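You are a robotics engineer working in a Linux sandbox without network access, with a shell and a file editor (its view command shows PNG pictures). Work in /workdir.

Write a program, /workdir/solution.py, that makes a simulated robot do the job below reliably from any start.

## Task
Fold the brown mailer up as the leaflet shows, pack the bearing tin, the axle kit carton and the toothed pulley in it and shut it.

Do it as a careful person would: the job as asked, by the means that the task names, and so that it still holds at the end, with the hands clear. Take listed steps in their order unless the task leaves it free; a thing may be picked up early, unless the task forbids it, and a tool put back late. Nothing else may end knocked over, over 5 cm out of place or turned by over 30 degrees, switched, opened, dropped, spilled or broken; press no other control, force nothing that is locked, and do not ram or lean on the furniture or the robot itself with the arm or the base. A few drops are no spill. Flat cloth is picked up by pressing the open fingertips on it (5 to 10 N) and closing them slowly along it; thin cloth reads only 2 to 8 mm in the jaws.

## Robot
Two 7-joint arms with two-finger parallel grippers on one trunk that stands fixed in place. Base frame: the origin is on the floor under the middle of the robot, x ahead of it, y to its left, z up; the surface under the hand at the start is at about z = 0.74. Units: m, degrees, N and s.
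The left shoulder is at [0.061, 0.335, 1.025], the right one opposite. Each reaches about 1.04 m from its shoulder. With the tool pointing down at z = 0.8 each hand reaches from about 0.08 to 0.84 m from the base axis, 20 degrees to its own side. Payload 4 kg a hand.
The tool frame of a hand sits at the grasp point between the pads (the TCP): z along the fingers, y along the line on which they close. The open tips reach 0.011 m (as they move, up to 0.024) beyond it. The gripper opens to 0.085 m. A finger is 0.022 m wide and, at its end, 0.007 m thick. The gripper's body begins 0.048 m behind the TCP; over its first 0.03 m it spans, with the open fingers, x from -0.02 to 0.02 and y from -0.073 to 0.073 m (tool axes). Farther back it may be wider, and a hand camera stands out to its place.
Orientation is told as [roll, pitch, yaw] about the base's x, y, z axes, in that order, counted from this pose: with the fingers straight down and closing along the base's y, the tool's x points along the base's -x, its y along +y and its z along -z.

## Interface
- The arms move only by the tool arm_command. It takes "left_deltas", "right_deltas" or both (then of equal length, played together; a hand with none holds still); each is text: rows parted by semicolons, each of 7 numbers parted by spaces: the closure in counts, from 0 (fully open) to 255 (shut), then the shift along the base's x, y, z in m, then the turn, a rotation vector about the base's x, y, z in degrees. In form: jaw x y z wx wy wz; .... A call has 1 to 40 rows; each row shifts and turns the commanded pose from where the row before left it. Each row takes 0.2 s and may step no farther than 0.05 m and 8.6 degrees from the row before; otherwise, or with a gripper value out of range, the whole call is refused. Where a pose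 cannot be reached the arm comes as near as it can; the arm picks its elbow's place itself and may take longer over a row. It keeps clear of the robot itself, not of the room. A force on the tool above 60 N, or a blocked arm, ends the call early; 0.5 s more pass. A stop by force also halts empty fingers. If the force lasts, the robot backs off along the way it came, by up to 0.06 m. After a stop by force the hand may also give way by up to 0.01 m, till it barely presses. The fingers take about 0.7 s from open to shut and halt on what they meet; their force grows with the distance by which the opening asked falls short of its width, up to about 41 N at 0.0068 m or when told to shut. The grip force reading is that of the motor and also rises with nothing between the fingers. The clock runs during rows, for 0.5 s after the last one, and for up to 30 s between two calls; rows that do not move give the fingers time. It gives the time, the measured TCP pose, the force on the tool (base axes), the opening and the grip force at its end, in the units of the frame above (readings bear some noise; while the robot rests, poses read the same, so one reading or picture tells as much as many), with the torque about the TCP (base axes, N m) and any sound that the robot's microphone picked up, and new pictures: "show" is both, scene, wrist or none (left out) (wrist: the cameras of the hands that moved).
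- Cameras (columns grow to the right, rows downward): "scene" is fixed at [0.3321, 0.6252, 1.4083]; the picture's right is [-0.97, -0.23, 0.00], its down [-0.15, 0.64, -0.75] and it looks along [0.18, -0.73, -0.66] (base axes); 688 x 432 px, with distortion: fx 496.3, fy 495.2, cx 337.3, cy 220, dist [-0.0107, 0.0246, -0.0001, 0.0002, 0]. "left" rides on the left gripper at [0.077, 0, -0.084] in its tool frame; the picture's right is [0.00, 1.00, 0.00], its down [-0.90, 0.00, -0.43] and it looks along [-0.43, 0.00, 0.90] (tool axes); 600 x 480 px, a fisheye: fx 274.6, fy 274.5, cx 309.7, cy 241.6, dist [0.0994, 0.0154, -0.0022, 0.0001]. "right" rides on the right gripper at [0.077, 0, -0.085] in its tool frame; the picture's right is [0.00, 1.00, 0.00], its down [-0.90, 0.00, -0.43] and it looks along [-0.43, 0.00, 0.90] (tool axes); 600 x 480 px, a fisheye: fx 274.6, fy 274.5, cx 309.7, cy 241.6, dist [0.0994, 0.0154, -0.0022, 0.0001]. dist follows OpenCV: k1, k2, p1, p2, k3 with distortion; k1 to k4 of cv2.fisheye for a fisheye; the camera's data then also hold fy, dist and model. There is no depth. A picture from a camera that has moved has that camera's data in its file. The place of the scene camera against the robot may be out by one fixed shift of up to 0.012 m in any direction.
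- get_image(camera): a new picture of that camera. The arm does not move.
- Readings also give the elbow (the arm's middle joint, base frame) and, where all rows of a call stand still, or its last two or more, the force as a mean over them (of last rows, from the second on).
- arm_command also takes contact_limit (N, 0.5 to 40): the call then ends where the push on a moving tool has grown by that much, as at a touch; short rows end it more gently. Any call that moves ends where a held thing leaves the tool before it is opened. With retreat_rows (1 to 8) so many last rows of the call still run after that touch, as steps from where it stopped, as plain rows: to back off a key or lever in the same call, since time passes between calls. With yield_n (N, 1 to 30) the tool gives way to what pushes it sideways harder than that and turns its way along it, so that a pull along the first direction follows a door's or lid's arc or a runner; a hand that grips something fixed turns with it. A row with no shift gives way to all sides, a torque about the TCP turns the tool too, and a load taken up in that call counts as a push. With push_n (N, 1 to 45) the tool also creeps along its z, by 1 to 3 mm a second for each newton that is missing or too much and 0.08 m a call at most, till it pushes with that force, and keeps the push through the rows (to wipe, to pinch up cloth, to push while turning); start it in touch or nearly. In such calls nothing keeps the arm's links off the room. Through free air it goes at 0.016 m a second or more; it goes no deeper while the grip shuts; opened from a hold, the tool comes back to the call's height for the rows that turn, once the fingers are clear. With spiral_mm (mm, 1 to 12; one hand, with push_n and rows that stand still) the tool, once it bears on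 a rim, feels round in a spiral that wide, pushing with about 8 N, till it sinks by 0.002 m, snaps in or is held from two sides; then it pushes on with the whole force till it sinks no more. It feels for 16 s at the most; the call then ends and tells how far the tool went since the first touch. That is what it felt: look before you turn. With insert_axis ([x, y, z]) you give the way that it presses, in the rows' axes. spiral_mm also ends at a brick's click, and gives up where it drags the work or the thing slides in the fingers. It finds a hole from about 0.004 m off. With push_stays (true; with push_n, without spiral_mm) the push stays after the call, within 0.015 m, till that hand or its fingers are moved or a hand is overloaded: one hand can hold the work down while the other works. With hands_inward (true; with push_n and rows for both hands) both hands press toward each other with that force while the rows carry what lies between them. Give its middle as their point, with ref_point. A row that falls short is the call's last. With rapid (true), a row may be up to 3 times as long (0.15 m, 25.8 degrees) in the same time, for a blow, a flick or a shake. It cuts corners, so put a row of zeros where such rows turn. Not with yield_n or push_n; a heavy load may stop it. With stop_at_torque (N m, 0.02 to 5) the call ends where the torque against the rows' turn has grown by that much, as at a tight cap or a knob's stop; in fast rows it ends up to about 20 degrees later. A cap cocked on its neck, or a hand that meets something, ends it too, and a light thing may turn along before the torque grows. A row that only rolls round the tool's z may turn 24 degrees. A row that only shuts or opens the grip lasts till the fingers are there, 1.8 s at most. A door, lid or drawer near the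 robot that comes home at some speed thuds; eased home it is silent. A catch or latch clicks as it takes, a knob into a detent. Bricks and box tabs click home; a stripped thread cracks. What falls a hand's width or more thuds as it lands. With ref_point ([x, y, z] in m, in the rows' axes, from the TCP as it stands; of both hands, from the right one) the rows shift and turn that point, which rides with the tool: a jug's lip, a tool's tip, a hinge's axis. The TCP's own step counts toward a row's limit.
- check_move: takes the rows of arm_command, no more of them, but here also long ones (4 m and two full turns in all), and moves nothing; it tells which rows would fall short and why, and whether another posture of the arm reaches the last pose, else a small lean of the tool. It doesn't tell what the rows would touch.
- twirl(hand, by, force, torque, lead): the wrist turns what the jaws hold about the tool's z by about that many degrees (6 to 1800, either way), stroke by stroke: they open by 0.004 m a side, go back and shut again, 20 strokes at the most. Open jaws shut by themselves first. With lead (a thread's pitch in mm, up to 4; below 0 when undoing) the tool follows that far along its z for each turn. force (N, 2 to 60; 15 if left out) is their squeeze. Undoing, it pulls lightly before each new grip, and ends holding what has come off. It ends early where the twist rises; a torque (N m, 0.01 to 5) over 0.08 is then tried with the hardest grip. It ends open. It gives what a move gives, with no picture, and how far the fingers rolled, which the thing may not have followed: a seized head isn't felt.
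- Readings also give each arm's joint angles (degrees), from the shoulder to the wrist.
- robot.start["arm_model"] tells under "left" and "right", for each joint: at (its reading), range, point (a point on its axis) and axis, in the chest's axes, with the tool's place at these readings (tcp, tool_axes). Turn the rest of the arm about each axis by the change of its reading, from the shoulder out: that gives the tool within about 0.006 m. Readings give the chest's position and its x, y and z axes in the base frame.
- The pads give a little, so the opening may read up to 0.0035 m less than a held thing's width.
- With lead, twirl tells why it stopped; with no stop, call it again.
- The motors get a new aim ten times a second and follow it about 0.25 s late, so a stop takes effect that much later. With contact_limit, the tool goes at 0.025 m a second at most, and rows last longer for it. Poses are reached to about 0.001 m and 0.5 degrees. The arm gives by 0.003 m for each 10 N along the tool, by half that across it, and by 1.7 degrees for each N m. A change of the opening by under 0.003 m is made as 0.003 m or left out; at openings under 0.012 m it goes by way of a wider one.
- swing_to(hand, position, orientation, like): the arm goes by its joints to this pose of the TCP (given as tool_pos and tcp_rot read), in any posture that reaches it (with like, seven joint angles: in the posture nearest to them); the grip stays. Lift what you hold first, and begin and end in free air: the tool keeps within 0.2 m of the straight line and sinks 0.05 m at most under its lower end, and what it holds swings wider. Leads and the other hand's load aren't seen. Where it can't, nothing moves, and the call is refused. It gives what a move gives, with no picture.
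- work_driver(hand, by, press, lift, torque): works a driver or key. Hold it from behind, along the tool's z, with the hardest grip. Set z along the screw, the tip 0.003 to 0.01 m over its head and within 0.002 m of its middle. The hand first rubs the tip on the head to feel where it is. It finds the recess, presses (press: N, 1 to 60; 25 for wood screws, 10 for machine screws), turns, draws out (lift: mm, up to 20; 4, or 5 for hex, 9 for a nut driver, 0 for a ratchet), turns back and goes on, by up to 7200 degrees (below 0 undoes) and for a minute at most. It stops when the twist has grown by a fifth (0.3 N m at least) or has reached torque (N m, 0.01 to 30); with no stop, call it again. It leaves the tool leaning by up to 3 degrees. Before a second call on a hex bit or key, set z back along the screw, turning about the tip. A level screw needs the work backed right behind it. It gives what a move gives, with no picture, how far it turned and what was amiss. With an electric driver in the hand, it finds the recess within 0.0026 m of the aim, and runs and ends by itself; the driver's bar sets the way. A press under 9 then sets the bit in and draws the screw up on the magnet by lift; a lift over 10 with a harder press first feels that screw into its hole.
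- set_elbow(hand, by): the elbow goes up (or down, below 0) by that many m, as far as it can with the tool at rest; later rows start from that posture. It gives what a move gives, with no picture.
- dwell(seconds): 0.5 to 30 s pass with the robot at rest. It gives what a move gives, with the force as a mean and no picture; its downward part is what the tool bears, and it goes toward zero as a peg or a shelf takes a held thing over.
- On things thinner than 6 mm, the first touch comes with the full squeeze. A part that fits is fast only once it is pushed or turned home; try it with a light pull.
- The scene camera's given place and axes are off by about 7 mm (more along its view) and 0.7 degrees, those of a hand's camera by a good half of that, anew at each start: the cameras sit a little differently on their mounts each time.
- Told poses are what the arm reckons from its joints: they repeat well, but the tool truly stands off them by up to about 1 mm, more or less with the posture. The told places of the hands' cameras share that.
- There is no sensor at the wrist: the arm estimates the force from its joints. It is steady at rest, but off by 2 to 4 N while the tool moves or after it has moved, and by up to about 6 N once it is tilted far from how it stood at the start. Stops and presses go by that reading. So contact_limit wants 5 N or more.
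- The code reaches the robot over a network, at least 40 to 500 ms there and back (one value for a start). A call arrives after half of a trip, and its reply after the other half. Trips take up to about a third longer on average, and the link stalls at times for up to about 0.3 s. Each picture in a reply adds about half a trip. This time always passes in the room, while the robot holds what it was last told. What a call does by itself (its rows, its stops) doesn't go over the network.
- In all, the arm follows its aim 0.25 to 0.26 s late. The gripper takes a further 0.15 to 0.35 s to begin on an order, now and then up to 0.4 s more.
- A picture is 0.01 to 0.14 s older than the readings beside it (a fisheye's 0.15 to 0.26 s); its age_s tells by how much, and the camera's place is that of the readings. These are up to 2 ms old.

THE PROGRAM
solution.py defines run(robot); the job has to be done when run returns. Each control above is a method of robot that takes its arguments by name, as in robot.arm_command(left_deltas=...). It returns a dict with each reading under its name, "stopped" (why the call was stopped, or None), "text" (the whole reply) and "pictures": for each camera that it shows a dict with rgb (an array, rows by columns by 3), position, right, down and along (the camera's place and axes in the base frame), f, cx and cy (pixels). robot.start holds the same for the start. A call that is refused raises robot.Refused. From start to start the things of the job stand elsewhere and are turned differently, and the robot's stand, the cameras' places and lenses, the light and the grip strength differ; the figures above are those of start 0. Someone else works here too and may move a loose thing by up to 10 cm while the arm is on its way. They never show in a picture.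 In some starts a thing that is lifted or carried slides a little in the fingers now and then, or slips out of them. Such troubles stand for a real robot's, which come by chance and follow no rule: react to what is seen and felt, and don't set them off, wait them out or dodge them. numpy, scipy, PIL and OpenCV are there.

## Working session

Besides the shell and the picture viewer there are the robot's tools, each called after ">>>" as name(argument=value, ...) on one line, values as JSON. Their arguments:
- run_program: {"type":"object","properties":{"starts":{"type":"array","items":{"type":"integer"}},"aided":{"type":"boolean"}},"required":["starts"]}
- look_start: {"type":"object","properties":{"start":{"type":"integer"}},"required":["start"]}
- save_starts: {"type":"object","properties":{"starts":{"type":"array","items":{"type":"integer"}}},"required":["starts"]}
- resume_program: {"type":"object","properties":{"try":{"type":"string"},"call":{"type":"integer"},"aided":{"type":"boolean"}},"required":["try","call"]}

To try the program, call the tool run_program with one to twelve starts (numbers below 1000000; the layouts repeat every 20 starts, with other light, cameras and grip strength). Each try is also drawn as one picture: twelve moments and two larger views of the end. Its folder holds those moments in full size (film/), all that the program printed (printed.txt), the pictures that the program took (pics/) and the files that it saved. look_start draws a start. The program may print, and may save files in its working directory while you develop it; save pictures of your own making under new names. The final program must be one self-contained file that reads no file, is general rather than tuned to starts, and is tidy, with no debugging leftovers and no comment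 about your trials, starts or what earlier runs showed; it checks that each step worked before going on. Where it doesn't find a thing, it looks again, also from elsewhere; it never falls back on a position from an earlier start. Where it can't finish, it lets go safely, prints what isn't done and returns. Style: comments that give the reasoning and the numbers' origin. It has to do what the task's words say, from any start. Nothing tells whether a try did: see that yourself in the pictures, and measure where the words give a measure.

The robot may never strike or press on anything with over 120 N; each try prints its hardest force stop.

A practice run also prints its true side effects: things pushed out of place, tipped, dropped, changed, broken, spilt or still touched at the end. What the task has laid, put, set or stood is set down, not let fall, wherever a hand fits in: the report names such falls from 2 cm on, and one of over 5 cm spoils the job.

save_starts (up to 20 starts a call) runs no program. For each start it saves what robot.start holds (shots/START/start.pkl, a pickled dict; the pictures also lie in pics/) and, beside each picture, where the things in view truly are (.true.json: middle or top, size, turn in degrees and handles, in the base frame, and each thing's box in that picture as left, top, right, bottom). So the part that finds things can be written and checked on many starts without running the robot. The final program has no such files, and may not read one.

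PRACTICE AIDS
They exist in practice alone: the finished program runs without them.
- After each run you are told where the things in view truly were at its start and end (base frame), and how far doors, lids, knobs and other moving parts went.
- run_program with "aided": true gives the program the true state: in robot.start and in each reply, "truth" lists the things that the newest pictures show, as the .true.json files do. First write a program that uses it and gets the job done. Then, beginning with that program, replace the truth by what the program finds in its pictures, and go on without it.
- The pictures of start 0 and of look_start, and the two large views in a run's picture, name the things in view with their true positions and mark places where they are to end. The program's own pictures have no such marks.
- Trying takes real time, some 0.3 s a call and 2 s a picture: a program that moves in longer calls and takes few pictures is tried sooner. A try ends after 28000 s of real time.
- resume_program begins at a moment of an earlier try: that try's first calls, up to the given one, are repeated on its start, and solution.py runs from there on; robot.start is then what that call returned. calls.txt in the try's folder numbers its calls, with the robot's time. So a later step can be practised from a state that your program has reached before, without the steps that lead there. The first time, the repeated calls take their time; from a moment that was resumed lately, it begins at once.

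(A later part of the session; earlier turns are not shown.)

```bash
cd /workdir; cat src/p1_shape.py src/p2_arms.py
```

```text
"""Fold the brown mailer as its leaflet shows, pack three things in it and shut it.

Lengths are in mm and angles in degrees. The mailer's own frame has its origin under the middle of
the base panel: u runs toward the right side wall, v toward the lid and w up. A side and the hand
that works on it are both called k (+1 right, -1 left); an end is e (+1 back, -1 front).
"""
import itertools
import re
from collections import namedtuple

import cv2
import numpy as np
from scipy.optimize import least_squares
from scipy.spatial.transform import Rotation

U, V, W = np.eye(3)
RIGHT, LEFT, BACK, FRONT = 1, -1, 1, -1
SIDE = {RIGHT: 'right', LEFT: 'left'}
END = {BACK: 'back', FRONT: 'front'}
TABLE = 740.0  # height of the table top, from the task


class Trouble(Exception):
    """A step did not come out as it should."""


def sin(a):
    return np.sin(np.radians(a))


def cos(a):
    return np.cos(np.radians(a))


def tan(a):
    return np.tan(np.radians(a))


def norm(a):
    return float(np.linalg.norm(a))


def unit(a):
    return np.asarray(a, float) / norm(a)


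def wrap(a, turn=360):
    return (a + turn / 2) % turn - turn / 2


def rot(axis, angle):
    x, y, z = unit(axis)
    K = np.array([[0, -z, y], [z, 0, -x], [-y, x, 0]])
    return np.eye(3) + sin(angle) * K + (1 - cos(angle)) * K @ K


class Frame(namedtuple('Frame', 'x y yaw')):
    """The place of something that lies on the table."""

    @property
    def R(self):
        return rot(W, self.yaw)

    @property
    def origin(self):
        return np.array([self.x, self.y, TABLE])

    def to_base(self, points):
        return np.asarray(points, float) @ self.R.T + self.origin

    def to_local(self, points):
        return (np.asarray(points, float) - self.origin) @ self.R

    def toward(self, other, part):
        return Frame(self.x + part * (other.x - self.x), self.y + part * (other.y - self.y),
                     self.yaw + part * wrap(other.yaw - self.yaw))

    def apart(self, other, radius=200):
        """About how far a point that far from the origin moves between the two places."""
        turn = abs(np.radians(wrap(other.yaw - self.yaw)))
        return np.hypot(other.x - self.x, other.y - self.y) + radius * turn


# ---------------------------------------------------------------- the mailer

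CARD = 3.0  # thickness; the creases lie in the middle of it
BACK_CREASE, LID_CREASE, TUCK_CREASE = 56.5, 125.6, 235.1  # v on the flat blank
WING_CREASE, EAR_CREASE, OUTER_CREASE, INNER_CREASE = 77.0, 85.0, 88.3, 164.0  # u

Panel = namedtuple('Panel', 'parent hinge outward outline')


def wall(e):
    return END[e] + ' wall'


def ear(k, e):
    return '%s %s ear' % (SIDE[k], END[e])


def wing(k):
    return SIDE[k] + ' lid wing'


def side_panels(k):
    return [SIDE[k] + name for name in (' outer wall', ' wall top', ' inner wall')]


def cut_blank():
    """The blank as convex panels, measured on pictures of it lying flat."""
    def band(u, v0, v1):
        return [(-u, v0), (u, v0), (u, v1), (-u, v1)]

    panels = {'base': Panel(None, None, None, band(OUTER_CREASE, -BACK_CREASE, BACK_CREASE))}
    for e in END:
        panels[wall(e)] = Panel('base', (0, e * BACK_CREASE), e * V,
                                band(EAR_CREASE, e * BACK_CREASE, e * LID_CREASE))
    panels['lid'] = Panel(wall(BACK), (0, LID_CREASE), V, band(WING_CREASE, LID_CREASE, TUCK_CREASE))
    half = [(72.7, TUCK_CREASE)] + [(51 + 21.7 * cos(a), 276.9 + 21.7 * sin(a)) for a in (0, 30, 60, 90)]
    panels['tuck flap'] = Panel('lid', (0, TUCK_CREASE), V, half + [(-u, v) for u, v in half[::-1]])
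    for k in SIDE:
        def add(name, parent, outline):
            panels[name] = Panel(parent, (k * outline[0][0], 0), k * U, [(k * u, v) for u, v in outline])

        def mirrored(half):
            return half + [(u, -v) for u, v in half[::-1]]

        for e in END:
            outline = [(EAR_CREASE, 59.5), (137.3, 59.5), (137.3, 107.7), (113, 121.6), (EAR_CREASE, 124)]
            add(ear(k, e), wall(e), [(u, e * v) for u, v in outline])
        outer, top, inner = side_panels(k)
        add(outer, 'base', mirrored([(OUTER_CREASE, 58.2), (157.3, 58.2)]))
        add(top, outer, mirrored([(157.3, 54), (INNER_CREASE, 54)]))
        add(inner, top, mirrored([(INNER_CREASE, 54), (232.3, 50.7)]))
        add(wing(k), 'lid', [(WING_CREASE, 126.7), (92, 131.4), (106, 139), (119, 151), (137, 174.5), (137, 208), (WING_CREASE, 229.5)])
    return panels


PANELS = cut_blank()


def placing(name, angles):
    """(R, t) that takes a panel from its place in the flat blank to its place at these creases."""
    panel = PANELS[name]
    if panel.parent is None:
        return np.eye(3), np.zeros(3)
    parent_R, parent_t = placing(panel.parent, angles)
    hinge = np.array([*panel.hinge, CARD / 2])
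    R = rot(np.cross(panel.outward, W), angles.get(name, 0))
    return parent_R @ R, parent_R @ (hinge - R @ hinge) + parent_t


def outer_face(name, angles, u, v, off=0):
    """The point (u, v) of a panel's outer face, stood off from it, and the face's normal."""
    R, t = placing(name, angles)
    return R @ np.array([u, v, -off]) + t, -R @ W


class Mailer:
    """What is known of the mailer: where it lies and how far each crease is bent."""

    def __init__(self):
        self.frame = None
        self.angles = dict.fromkeys(PANELS, 0.0)


class Item:
    """A thing to pack. Its frame's x runs along its length; it is gripped across its width."""

    def __init__(self, name, length, width, hue):
        self.name, self.length, self.width, self.hue = name, length, width, hue
        self.is_round = length == width
        self.height = 16
        self.frame = None
        self.packed = False

    @property
    def radius(self):
        return self.width / 2 if self.is_round else np.hypot(self.length, self.width) / 2


# ---------------------------------------------------------------- the arms

OPEN = 85.0
WRIST = 310.0  # from the TCP back to the wrist, from the arm's model
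SHOULDER = {k: np.array([61.0, -k * 335.0, 1025.0]) for k in SIDE}
POSTURE = [-51, 53, -62, 109, 0, 41, 91]  # either arm beside the mailer, its elbow out and no joint near a stop
STRAIGHT_DOWN = np.diag([-1.0, 1.0, -1.0])  # the tool's axes at roll = pitch = yaw = 0


def reach(gap):
    """How far the fingertips stand beyond the TCP: 11 open, 24 shut, on the arc of a 57 mm link."""
    return np.sqrt(57.2 ** 2 - (gap / 2 - 4.9) ** 2) - 32.1 - 0.9 * (1 - gap / OPEN)


def axes(up, camera):
    """Tool axes with the wrist toward `up` and the camera as nearly as may be toward `camera`."""
    z = -unit(up)
    x = unit(camera - z * (z @ camera))
    return np.stack([x, np.cross(z, x), z], 1)


def heading_of(k, R):
    """The hand's roll from 'camera toward the robot', counted the way the wrist is free to go.

    The last joint has about 45 degrees of room to the other side, hence the range -45 to 315.
    """
    x, z = R[:, 0], R[:, 2]
    x = x - x[2] * (z - W) / (z[2] - 1)  # the camera's side once the lean is taken out
    return (np.degrees(np.arctan2(k * x[1], -x[0])) + 45) % 360 - 45


def upright(k, heading):
    return rot(W, -k * heading) @ STRAIGHT_DOWN


class Pose(namedtuple('Pose', 'tip R gap step', defaults=(OPEN, 40.0))):
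    """The point between the fingertips, the tool's axes, the opening, and the mm per row to get there."""

    @property
    def tcp(self):
        return self.tip - self.R[:, 2] * reach(self.gap)

    def shifted(self, by):
        return self._replace(tip=self.tip + by)

    def raised_to(self, height):
        return self.shifted(W * max(0.0, height - self.tip[2]))

    def drawn_back(self, by):
        return self.shifted(-by * self.R[:, 2])

    def slow(self, step):
        return self._replace(step=step)

    def with_gap(self, gap):
        """The hand stays where it is and only the fingers move."""
        return self._replace(tip=self.tcp + self.R[:, 2] * reach(gap), gap=gap)

    def in_base(self, frame):
        return self._replace(tip=frame.to_base(self.tip), R=frame.R @ self.R)

    def in_frame(self, frame):
        return self._replace(tip=frame.to_local(self.tip), R=frame.R.T @ self.R)


def stretch(k, pose):
    """Distance from the shoulder to the wrist; the elbow's range allows 245 to 735."""
    return norm(pose.tcp - WRIST * pose.R[:, 2] - SHOULDER[k])


class Arms:
    """Turns poses in the base frame into rows, and keeps track of what each hand was last told."""

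    def __init__(self, robot):
        self.robot = robot
        self.reading = robot.start
        self.told = {k: self.measured(k) for k in SIDE}
        self.heard = ''

    def gap(self, k):
        return 1000 * self.reading[SIDE[k] + '_finger_gap']

    def force(self, k):
        return np.array(self.reading[SIDE[k] + '_wrist_force'])

    def measured(self, k):
        gap = float(np.clip(self.gap(k), 0, OPEN))
        R = Rotation.from_euler('xyz', self.reading[SIDE[k] + '_tcp_rot'], degrees=True).as_matrix() @ STRAIGHT_DOWN
        return Pose(1000 * np.array(self.reading[SIDE[k] + '_tool_pos']) + R[:, 2] * reach(gap), R, gap)

    def settle(self, k):
        """Take the reading for what the hand was told: right in free air, and after any stop."""
        self.told[k] = self.measured(k).with_gap(self.told[k].gap)

    def rows(self, k, poses):
        """Cuts the way through these poses into steps that a row may take."""
        rows, last = [], self.told[k]
        for pose in poses:
            a, b = heading_of(k, last.R), heading_of(k, pose.R)
            legs = [pose]
            if abs(a - b) > 150:  # the shortest turn might lead through the wrist's stop
                legs.insert(0, pose._replace(tip=(last.tip + pose.tip) / 2, R=upright(k, (a + b) / 2)))
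            for leg in legs:
                turn = Rotation.from_matrix(leg.R @ last.R.T).as_rotvec()
                n = int(max(1, np.ceil(norm(leg.tcp - last.tcp) / leg.step - 1e-6), np.ceil(np.degrees(norm(turn)) / 8)))
                for part in np.arange(1, n + 1) / n:
                    R = Rotation.from_rotvec(turn * part).as_matrix() @ last.R
                    tcp = last.tcp + part * (leg.tcp - last.tcp)
                    rows.append(leg._replace(tip=tcp + R[:, 2] * reach(leg.gap), R=R))
                last = leg
        return rows

    def move(self, ways, carrying=False, **options):
        """Takes each hand through its poses. Returns True if a contact_limit or the loss of a load ended the move."""
        plan = {k: self.rows(k, poses) for k, poses in ways.items()}
        length = max(map(len, plan.values()))
        for first in range(0, length, 40):
            deltas = {}
            for k, rows in plan.items():
                text = []
                for i in range(first, min(length, first + 40)):
                    pose, last = rows[min(i, len(rows) - 1)], self.told[k]
                    turn = np.degrees(Rotation.from_matrix(pose.R @ last.R.T).as_rotvec())
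                    jaw = round(255 * (1 - pose.gap / (OPEN + 0.2)))
                    text.append('%d %.6f %.6f %.6f %.4f %.4f %.4f' % (jaw, *(pose.tcp - last.tcp) / 1000, *turn))
                    self.told[k] = pose
                deltas[SIDE[k] + '_deltas'] = ';'.join(text)
            self.reading = self.robot.arm_command(**deltas, **options)
            self.heard += ' '.join(re.findall(r'heard:(.*)', self.reading['text']))
            why = self.reading['stopped'] or ('out of reach' if 'out of reach' in self.reading['text'] else None)
            if why:
                for k in plan:
                    self.settle(k)
                if 'left the tool' in why:
                    if carrying:
                        return True
                    # Card that springs off a finger sets this off too; callers check the opening.
                    row = first + int(re.search(r'row (\d+)', why).group(1)) - 1
                    return self.move({k: rows[min(row, len(rows) - 1):] for k, rows in plan.items()}, **options)
                if 'contact_limit' in options and 'reach' not in why:
                    return True
                raise Trouble('a move ended early: ' + why)
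        return False

    def swing(self, k, pose):
        """Goes there by the joints, into the posture that all later moves are laid out for."""
        turn = Rotation.from_matrix(pose.R @ STRAIGHT_DOWN).as_euler('xyz', degrees=True)
        self.reading = self.robot.swing_to(hand=SIDE[k], position=(pose.tcp / 1000).tolist(), orientation=turn.tolist(), like=POSTURE)
        self.settle(k)

    def wait(self, seconds):
        self.reading = self.robot.dwell(seconds=seconds)
```

```bash
cd /workdir; cat src/p4_moves.py
```

```text
# ---------------------------------------------------------------- where the hands go, in the mailer's frame

def on_face(point, normal, R, gap=0.0):
    """The fingertips (each 22 by 7 at its end) just touch a face at that point."""
    return Pose(point + normal * (11 * abs(R[:, 0] @ normal) + (7 + gap / 2) * abs(R[:, 1] @ normal)), R, gap)


def pressing(u, v, up, camera, gap=0.0, w=CARD):
    return on_face(np.array([u, v, w], float), W, axes(up, camera), gap)


def viewing(k):
    """Beside the mailer, clear of the upright lid, with the camera looking in and down on all of it."""
    return Pose(np.array([k * 200.0, -10, 150]), axes(W + k * U, -k * U))


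def overlooking(k):
    """The camera over the open box, so that no wall hides its floor."""
    return viewing(k)._replace(tip=np.array([k * 10.0, -38, 165]))


def flap_hold(k):
    """Two fingertips 92 apart on the flat side flap, far enough out for a wing to swing past."""
    return pressing(k * 205, 0, W + 0.55 * k * U, -k * U, OPEN)


def front_grip(k, wall_angle, gap=0.0):
    """The fingers astride the front wall beside its notch, with no camera toward the other hand."""
    R, t = placing(wall(FRONT), {wall(FRONT): wall_angle})
    return Pose(R @ np.array([k * 30, -102, CARD / 2]) + t, R @ axes(0.3 * k * U - V, k * U), gap)


def tipping(k, pose, angle):
    """The pose turned with the box as that is tipped onto its bottom edge on side k."""
    R, edge = rot(V, k * angle), k * OUTER_CREASE * U
    return pose._replace(tip=edge + R @ (pose.tip - edge), R=R @ pose.R)


def pad_edge_at(point, lean, outward, camera, gap, finger):
    """The end of the outer (+1) or inner (-1) pad at a point, the wrist leaning outward."""
    inward = W * sin(lean) - outward * cos(lean)
    return Pose(point + finger * inward * gap / 2, axes(outward * sin(lean) + W * cos(lean), camera), gap)


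def lifting(hinge, outward, length, angle, lean):
    """Where the end of a finger has to be to carry the free edge of a flap up to that angle.

    Nothing gets under card that lies flat, so at first the finger presses on the cut edge (5 mm of
    give in the arm make about 10 N) and lifts it by friction. Once there is room the fingertip
    slides 12 mm under the flap and simply pushes it.
    """
    along, below = outward * cos(angle) + W * sin(angle), outward * sin(angle) - W * cos(angle)
    point = np.array([*hinge, CARD / 2]) + below * CARD / 2
    if angle >= 70:
        return point + along * (length - 12)
    point += along * (length - np.interp(angle, [20, 45], [5.3, 0]))
    return point - (outward * sin(lean) + W * cos(lean)) * np.interp(angle, [30, 70], [0, 12])


def ear_lift(e, angle):
    """The outer pad of the half-open right hand lifts an ear, which so ends up between the fingers."""
    lean = np.interp(angle, [0, 10], [8, 20])
    return pad_edge_at(lifting((EAR_CREASE, e * 88), U, 51, angle, lean), lean, U, e * V, 36.0, 1)


def ear_grip(e, wall_angle, ear_angle=None, gap=0.0, off=0.0):
    """The right hand holds the right ear of an end wall by its faces.

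    The ear is flattened as the wall rises, and bent back a little past 110 degrees, where the hand
    would otherwise come down on the side flap.
    """
    if ear_angle is None:
        ear_angle = np.interp(wall_angle, [0, 88, 110, 146], [80, 0, -5, -25])
    R, t = placing(ear(RIGHT, e), {wall(e): wall_angle, ear(RIGHT, e): ear_angle})
    slant, v = (26, 96) if e == BACK else (16, 101)
    return Pose(R @ np.array([104, e * v, CARD / 2 + off]) + t, R @ axes(U * cos(slant) + e * V * sin(slant), e * V), gap)


def ear_push(k, e, wall_angle, ear_angle, off=0.0):
    """The shut fingers on the outside of an ear, 30 mm above the wall's crease.

    At the back the hand starts low, to pass under the lid's wing, and ends leaning away from the lid.
    """
    point, normal = outer_face(ear(k, e), {wall(e): wall_angle, ear(k, e): ear_angle},
                               k * (EAR_CREASE + np.interp(ear_angle, [45, 90], [41, 36])), e * (BACK_CREASE + 30), off)
    steps = [-10, 20, 45, 65, 90, 130, 170]
    out = np.interp(ear_angle, steps, [62, 62, 58, 48, 34, 15, 0] if e == BACK else [20, 20, 20, 20, 20, 12, 0])
    forward = np.interp(ear_angle, steps, [-14, -8, 5, 14, 21, 25, 26] if e == BACK else [0, 0, 0, 0, -2, -6, -8])
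    return on_face(point, normal, axes(W + k * U * tan(out) - V * tan(forward) / cos(out), -V))


def back_nudge(k, wall_angle, off=0.0):
    """The shut fingers on the outside of the back wall; they come from the side, under the lid's wing."""
    face = outer_face(wall(BACK), {wall(BACK): wall_angle}, k * 68, BACK_CREASE + 52, off)
    return on_face(*face, axes(0.8 * k * U + 0.55 * V + 0.45 * W, V))


def side_scoop(k):
    """The shut fingers 12 mm under the end of a side flap that has been tipped 40 mm off the table."""
    return Pose(np.array([k * 214.0, -6, 11]), axes(k * U * sin(50) + W * cos(50), -V), 0.0)


def side_fork(k, outer, bend):
    """The inner finger rolls the inner wall over while the outer one comes up behind the outer wall.

    `bend` is the sum of the two upper creases. A crease yields at about 14 degrees, and the one
    nearer the base bears the greater moment, so it takes nearly all of the first 100 degrees.
    """
    inner = np.interp(bend, [0, 26, 103], [0, 13, 13])
    names = side_panels(k)
    total = outer + bend
    point, _ = outer_face(names[2], dict(zip(names, (outer, bend - inner, inner))),
                          k * (INNER_CREASE + np.interp(total, [100, 180], [46, 38])), -6,
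                          np.interp(total, [50, 100, 180], [9, 7, 1]))
    return pad_edge_at(point, np.interp(total, [40, 100, 140, 180], [62, 55, 42, 32]), k * U, -V, 57.0, -1)


def side_pinch(k, lean, w, gap=57.0, u=92):
    """The outer pad at the outside of the side wall, the inner one on the inner wall."""
    return pad_edge_at(np.array([k * u, -6.0, w]), lean, k * U, -V, gap, 1)


def wall_pinch(k, gap=0.0):
    """The fingers astride the front half of a finished side wall."""
    return Pose(np.array([k * 85.0, -22, 48]), axes(W - 0.05 * V, -V), gap)


def wing_axes(k, angles):
    """The hand comes from the side, a little from above, its pads parallel to the lid."""
    return placing('lid', angles)[0] @ axes(k * U * cos(15) + V * sin(15), V)


def wing_push(k, angles, wing_angle, off=0.0, gap=60.0):
    """The front finger of the open hand on the outside of a wing; the other one is behind the lid."""
    point, normal = outer_face(wing(k), {**angles, wing(k): wing_angle}, k * (WING_CREASE + 48), LID_CREASE + 60, off)
    R = wing_axes(k, angles)
    y = R[:, 1] * np.sign(R[:, 1] @ placing('lid', angles)[0] @ W)
    corners = [-3.5 * y, 3.5 * y, 8.5 * y - 8 * R[:, 2]]  # the fingertip's section; its back is slanted
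    stand_off = 11 * abs(R[:, 0] @ normal) + max(-corner @ normal for corner in corners)
    return Pose(point + normal * stand_off - y * (gap / 2 + 3.5), R, gap)


def lid_grip(k, angles, gap=0.0, u=55):
    """The fingers astride the lid and the wing folded flat on it."""
    R, t = placing('lid', angles)
    return Pose(R @ np.array([k * u, LID_CREASE + 70, CARD]) + t, wing_axes(k, angles), gap)


def tuck_push(k, angles, tuck_angle, distance, off=0.0):
    """The shut fingers on the outside of the tuck flap, that far from its crease."""
    forward = np.interp(tuck_angle + angles['lid'], [60, 180], [0, 28])
    face = outer_face('tuck flap', {**angles, 'tuck flap': tuck_angle}, k * 15, TUCK_CREASE + distance, off)
    return on_face(*face, axes(W + 0.25 * k * U - V * tan(forward), -V))


def lid_press(k, angles, off=0.0):
    """The shut fingers on top of the lid, just behind the tuck flap."""
    return on_face(*outer_face('lid', angles, k * 10, TUCK_CREASE - 15, off), axes(W + 0.25 * k * U - 0.1 * V, -V))
```

```bash
cd /workdir; sed -n 1,330p src/p5_job.py
```

```text
# ---------------------------------------------------------------- laying out the table

def distance_to_blank(frame, point):
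    """From a point of the table to the flat blank lying at that frame; below 0 on it."""
    u, v = frame.to_local(point)[:2]
    return -max(cv2.pointPolygonTest(np.float32(panel.outline), (float(u), float(v)), True) for panel in PANELS.values())


def sliding_path(start, goal, leaflet_x):
    """Small steps from one place of the flat blank to another, pulled back from the leaflet."""
    corners = np.array([(u, v, 0) for panel in PANELS.values() for u, v in panel.outline], float)
    limit = leaflet_x - 12
    at_first = max(limit, start.to_base(corners)[:, 0].max())
    path = []
    for part in np.linspace(0, 1, int(start.apart(goal) / 12) + 2):
        frame = start.toward(goal, part)
        over = frame.to_base(corners)[:, 0].max() - np.interp(part, [0, 0.3], [at_first, limit])
        path.append(frame._replace(x=frame.x - max(0, over)))
    return path


def caging(corner, slack, w):
    """The shut fingers in a corner between an ear and a side flap, the camera toward the other hand."""
    a, b = corner
    return Pose(np.array([a * (137.3 + 11 + slack), b * (58.2 + 8 + slack), w]), axes(W, -a * U), 0.0)


def best_cage(path):
    """The pair of opposite corners in which the hands can follow most of the path, and how much."""
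    def possible(corners, frame):
        poses = {k: caging(corners[k], 0, 0).in_base(frame) for k in SIDE}
        across = poses[LEFT].tip - poses[RIGHT].tip
        # Beyond 72 degrees one arm would have to reach over the other.
        return across[1] > norm(across) * cos(72) and all(258 < stretch(k, poses[k]) < 720 for k in SIDE)

    def followed(corners):
        return len(list(itertools.takewhile(lambda frame: possible(corners, frame), path)))

    pairs = [{RIGHT: (a, b), LEFT: (-a, -b)} for a in (1, -1) for b in (1, -1)]
    corners = max(pairs, key=lambda pair: (followed(pair), pair[RIGHT][0]))
    return corners, followed(corners)


# x, distance from the middle, height, heading and inward lean of the hands as they look over the table.
TOUR = ((460, 230, 200, 90, 40), (500, 200, 260, 178, 0), (450, 270, 280, 10, 0), (480, 370, 250, 90, 30),
        (560, 230, 260, 90, 30), (400, 340, 280, 140, 0))

# Where a thing goes in the box, and how the hand leans there: `forward` keeps the gripper's body
# off the upright lid, `inward` its knuckles off the side walls.
Slot = namedtuple('Slot', 'u v forward inward')
SLOTS = {'bearing tin': Slot(-26, 29, 20, 14), 'axle kit carton': Slot(37, 6, 10, 17), 'toothed pulley': Slot(-20, -18, 0, 10)}


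# ---------------------------------------------------------------- the job

class Job:
    def __init__(self, robot):
        self.arms = Arms(robot)
        self.box = Mailer()
        self.items = [Item('bearing tin', 49, 49, 132), Item('axle kit carton', 84, 34, -84), Item('toothed pulley', 51, 51, 56)]
        self.eyes = Eyes(robot, self.box)
        self.workplace = None

    # ------------------------------------------------------------ small moves

    def go(self, k, *poses, **options):
        return self.arms.move({k: [pose.in_base(self.box.frame) for pose in poses]}, **options)

    def go_both(self, ways, **options):
        return self.arms.move({k: [pose.in_base(self.box.frame) for pose in poses] for k, poses in ways.items()}, **options)

    def told(self, k):
        return self.arms.told[k].in_frame(self.box.frame)

    def felt(self, k):
        return self.arms.measured(k).in_frame(self.box.frame)

    def withdraw(self, *hands):
        """Straight up, then out to the side from where the hand looks on."""
        frame = self.box.frame if self.box.angles[wall(BACK)] > 30 else self.workplace
        ways = {}
        for k in hands:
            if norm(self.arms.told[k].tip - viewing(k).in_base(frame).tip) < 8:
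                continue
            up = self.arms.told[k].in_frame(frame).raised_to(140)
            up = up.shifted(V * np.clip(-12 - up.tip[1], -10, 0))  # away from the lid
            out = up._replace(tip=np.array([k * max(170, k * up.tip[0]), -20, up.tip[2]]))  # it turns beside the box only
            ways[k] = [pose.in_base(frame) for pose in (up, out, viewing(k), viewing(k))]
        if ways:
            self.arms.move(ways)
        for k in ways:
            self.arms.settle(k)

    def look(self, *creases, hands=SIDE):
        """Updates the mailer's place, these creases and the loose things; returns how far the mailer had moved."""
        before, views = self.box.frame, self.eyes.pictures(hands)
        if not self.eyes.follow_mailer(views, creases):
            raise Trouble('the mailer does not look as it should')
        for item in self.loose_items():
            self.eyes.find_item(item, views)
        return before.apart(self.box.frame)

    def press(self, k, pose, force):
        """Comes down on the card from just above it and keeps pressing; returns the height it stands at."""
        self.go(k, pose.shifted(15 * W), pose.shifted(3 * W).slow(6))
        self.go(k, *[self.told(k)] * 5, push_n=force, push_stays=True)
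        self.arms.settle(k)
        return self.felt(k).tip[2] - pose.tip[2]

    def hold_down(self, k, pose, height=60):
        """One hand pins the mailer to the table. It looks again on the way, in case the mailer was moved."""
        for _ in range(4):
            up = self.told(k).raised_to(height)
            self.go(k, up._replace(R=pose.R), pose.raised_to(up.tip[2]), *[pose.raised_to(height)] * 2)
            if self.look() < 4:
                break
        off = self.press(k, pose, 22)
        if abs(off) > 5:
            raise Trouble('the %s hand came down %.0f mm off the card' % (SIDE[k], off))

    def lift_flap(self, k, lift):
        """Brings a flat flap upright while the other hand holds the card behind its crease."""
        start = lift(0)
        beside = start.shifted(12 * k * U)
        self.go(k, beside.raised_to(max(100, self.told(k).tip[2])), beside.shifted(15 * W), beside.shifted(15 * W))
        self.arms.settle(k)
        # The edge is only 3 mm high, so the table is felt for rather than trusted to the millimetre.
        self.go(k, beside.shifted(4 * W).slow(6), beside.shifted(-2.5 * W).slow(2.5), beside.shifted(-2.5 * W))
        down = (np.clip(self.felt(k).tip[2] - beside.tip[2], -2.5, 2) - 0.7) * W
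        self.go(k, beside.shifted(down), start.shifted(down).slow(3.1), start.shifted(down))
        print('edge', down[2].round(1), self.felt(k).tip - start.tip, self.arms.force(k))
        self.go(k, *[lift(a).shifted(down * max(0, 1 - a / 10))
                     for a in (1, 2, 4, 6, 9, 12, 16, 20, 25, 30, 36, 43, 50, 57, 64, 72, 80, 90)])

    # ------------------------------------------------------------ the things to pack

    def loose_items(self):
        return [item for item in self.items if not item.packed]

    def nearer_hand(self, item):
        return LEFT if item.frame.y > self.box.frame.y else RIGHT

    def grasp_for(self, k, item, forward):
        """The grasp, in the base frame, that leaves the fingers and the elbow most room.

        The hand leans about the line on which it closes, so the pads stay upright on the thing.
        """
        if item.is_round:
            headings = np.arange(40, 221, 15)
        else:
            along = -k * item.frame.yaw % 180
            headings = [h for h in (along, along + 180) if 10 < h < 300]
        centre = item.frame.origin + W * item.height / 2
        depth = (item.height / 2 - 3.8 - 11 * sin(forward)) / cos(forward)  # the pads' corners clear flat card

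        def grasp(heading):
            R = upright(k, heading)
            R = rot(R[:, 1], -forward) @ R
            return Pose(centre + depth * R[:, 2], R, item.width)

        def room(heading):
            pose = grasp(heading)
            fingers = [centre + side * pose.R[:, 1] * (item.width / 2 + 16) for side in (1, -1)]
            gaps = [distance_to_item(other, finger) - 13 for finger in fingers
                    for other in self.loose_items() if other is not item]
            return min([20, stretch(k, pose) - 255] + gaps) - abs(heading - 90) / 100

        return grasp(max(headings, key=room))

    def still_there(self, item, k):
        """From close above, sees whether the thing lies within 12 mm of where it was, and notes just where."""
        before, views = item.frame, self.eyes.pictures([k])
        if self.eyes.find_item(item, views):
            turn = 0 if item.is_round else wrap(item.frame.yaw - before.yaw, 180)
            item.frame = item.frame._replace(yaw=before.yaw + turn)
            return item.frame.apart(before, 40) < 12
        spot = self.eyes.spot_item(item, views)
        if spot is not None and distance_to_item(item, spot) < 0:  # glare hides a part of it
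            return True
        self.search(item)
        return False

    def pick(self, item, forward):
        """Grips a thing and lifts it a little. Returns the hand and the grasp."""
        for _ in range(5):
            k = self.nearer_hand(item)
            if self.box.angles[wall(BACK)] > 30:
                self.pull_clear(k, item)
            grasp, before = self.grasp_for(k, item, forward), item.frame
            ready = grasp._replace(gap=min(OPEN, item.width + 18))
            high = max(self.arms.told[k].tip[2], TABLE + 120)
            self.arms.move({k: [self.arms.told[k].raised_to(high), ready.raised_to(high), *[ready.shifted(45 * W)] * 2]})
            self.arms.settle(k)
            if self.still_there(item, k):
                grasp, ready = (pose.in_frame(before).in_base(item.frame) for pose in (grasp, ready))
                self.arms.move({k: [ready.shifted(20 * W)]})
                if not self.arms.move({k: [ready.slow(5)]}, contact_limit=10):
                    shut = grasp.with_gap(item.width - 12)
                    self.arms.move({k: [shut] * 3})
                    if self.holds(k, item):
                        return k, grasp
                self.arms.move({k: [self.arms.told[k].with_gap(ready.gap), ready.shifted(60 * W)]})
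            if self.nearer_hand(item) != k:
                self.withdraw(k)
        raise Trouble('the %s could not be picked up' % item.name)

    def holds(self, k, item):
        return item.width - 7 < self.arms.gap(k) < item.width + 4

    def drag(self, k, start, goal):
        """Presses the shut fingertips on a thing's top and slides it; they grip better than what it lies on."""
        self.withdraw(k)
        self.go(k, viewing(k)._replace(R=start.R), start.drawn_back(110), start.drawn_back(22).slow(20))
        self.go(k, *[self.told(k)] * 3, push_n=5)
        self.arms.settle(k)
        self.go(k, self.told(k).shifted(goal - start.tip).slow(6), push_n=5)
        self.arms.settle(k)
        self.go(k, self.told(k).drawn_back(110).slow(20))
        self.withdraw(k)

    def pull_clear(self, k, item):
        """Draws a thing out sideways if it lies so near the box that the hand would meet a wall or a wing."""
        u, v, _ = self.box.frame.to_local(item.frame.origin)
        if abs(u) < 165 and self.box.angles[side_panels(k)[0]] > 45:
            start = pressing(u, v, W + 0.6 * k * U - (0.25 * V if v < BACK_CREASE else -0.25 * V), -V, w=item.height)
            self.drag(k, start, start.tip + (k * 185 - u) * U)
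            self.look()

    def search(self, item):
        """Looks for a thing in the box and over the whole table."""
        self.withdraw(*SIDE)
        if not self.eyes.find_item(item, self.eyes.pictures()):
            found = any(self.eyes.find_item(item, views) for views in self.tour())
            self.withdraw(*SIDE)
            if not found:
                raise Trouble('the %s is nowhere to be seen' % item.name)

    def tour(self):
        """Yields pictures of the table from one pair of places after another, with the wrists turned between."""
        for x, y, z, heading, lean in TOUR:
            poses = {k: Pose(np.array([x, -k * y, TABLE + z]), rot(U, k * lean) @ upright(k, heading)) for k in SIDE}
            self.arms.move({k: [self.arms.told[k].raised_to(TABLE + 200), pose, pose] for k, pose in poses.items()})
            yield self.eyes.pictures()

    def park(self, item, is_free):
        """Sets a thing down at the nearest spot that the folding leaves alone."""
        others = [other for other in self.items if other is not item]
        spots = [np.array([x, y, TABLE]) for x in range(360, 601, 20) for y in range(-560, 561, 20)
                 if self.eyes.table_edge + 70 < x < self.eyes.leaflet_x - 110 and y * item.frame.y > 0]
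        spots.sort(key=lambda spot: norm(spot - item.frame.origin))
        spot = next((spot for spot in spots if is_free(spot, item.radius + 10)
                     and all(distance_to_item(other, spot) > item.radius + 35 for other in others)), None)
        if spot is None:
            raise Trouble('there is no room for the ' + item.name)
        k, grasp = self.pick(item, 0 if stretch(self.nearer_hand(item), Pose(item.frame.origin, STRAIGHT_DOWN)) > 275 else 12)
        shut = self.arms.told[k]
        there = shut.shifted(spot - item.frame.origin)
        self.arms.move({k: [shut.shifted(24 * W).slow(12), there.shifted(24 * W).slow(25), there.shifted(0.5 * W).slow(6)]}, carrying=True)
        shift = self.arms.told[k].tip - shut.tip
        item.frame = item.frame._replace(x=item.frame.x + shift[0], y=item.frame.y + shift[1])
        loose = self.arms.told[k].with_gap(min(OPEN, item.width + 14))
        self.arms.move({k: [loose, loose, loose.shifted(90 * W), loose.shifted(90 * W)]})
        self.still_there(item, k)

    # ------------------------------------------------------------ getting ready

    def survey(self):
        first = Frame(460, 0, -90)
        # The hand that starts nearer the middle goes first, to make room for the other.
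        for k in sorted(SIDE, key=lambda k: -k * self.arms.told[k].tip[1]):
            self.arms.swing(k, viewing(k).shifted(30 * k * U + 50 * W).in_base(first))
        views = []
        for more in self.tour():
            views = views[-4:] + more  # three turns of each wrist tell how its camera sits
            if len(views) == 6 and self.eyes.survey(views):
                break
        else:
            raise Trouble('the mailer is nowhere to be seen')
        # Square to the robot, the lid away from it; 230 leave room for a hand behind the upright lid.
        self.workplace = Frame(np.clip(self.eyes.leaflet_x - 230, 440, 470), 0.0, -90.0)
        for item in self.items:
            if not self.eyes.find_item(item, views):
                self.search(item)
        self.withdraw(*SIDE)

    def clear_table(self, path, slack=0):
        """Moves aside whatever the blank would sweep, or a hand would meet at the side flaps."""
        def is_free(point, radius):
            u, v, _ = self.workplace.to_local(point)
            in_reach = abs(u) < 305 + radius and -200 < v < 130 + radius
            return not in_reach and all(distance_to_blank(frame, point) > radius + 25 for frame in path[1::2])

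        for _ in range(7):
            in_the_way = [item for item in self.items if not is_free(item.frame.origin, item.radius - slack)]
            if not in_the_way:
                return
            self.park(max(in_the_way, key=lambda item: abs(item.frame.y)), is_free)
        raise Trouble('the table could not be cleared')

    def square_up(self):
        """Slides the flat blank into place, caged between two fingertips."""
        goal = self.workplace._replace(x=min(self.workplace.x, self.eyes.leaflet_x - 312))  # the blank is 298 long
        for _ in range(7):
            self.clear_table(sliding_path(self.box.frame, goal, self.eyes.leaflet_x))
            if self.box.frame.apart(goal) < 15:
                return
            self.withdraw(*SIDE)
            path = sliding_path(self.box.frame, goal, self.eyes.leaflet_x)
            corners, count = best_cage(path)
            if count < 2:
                raise Trouble('the blank lies out of reach')
            self.go_both({k: [self.told(k).raised_to(110), caging(corners[k], 9, 110), caging(corners[k], 9, 70)] for k in SIDE})
            for k in SIDE:
                self.arms.settle(k)
            if self.look() > 10:
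                continue
            self.go_both({k: [caging(corners[k], 9, 10), caging(corners[k], 9, 0.4).slow(4), caging(corners[k], 1.5, 0.4).slow(4)]
                          for k in SIDE})
            self.arms.move({k: [caging(corners[k], 1.5, 0.4).in_base(frame) for frame in path[1:count]] for k in SIDE})
            self.box.frame = path[count - 1]
            self.go_both({k: [caging(corners[k], 5, 0.4), caging(corners[k], 5, 20).slow(10), caging(corners[k], 5, 60)] for k in SIDE})
            self.withdraw(*SIDE)
            self.look()
        raise Trouble('the blank could not be slid into place')

    # ------------------------------------------------------------ folding

    def take_ear(self, e):
```

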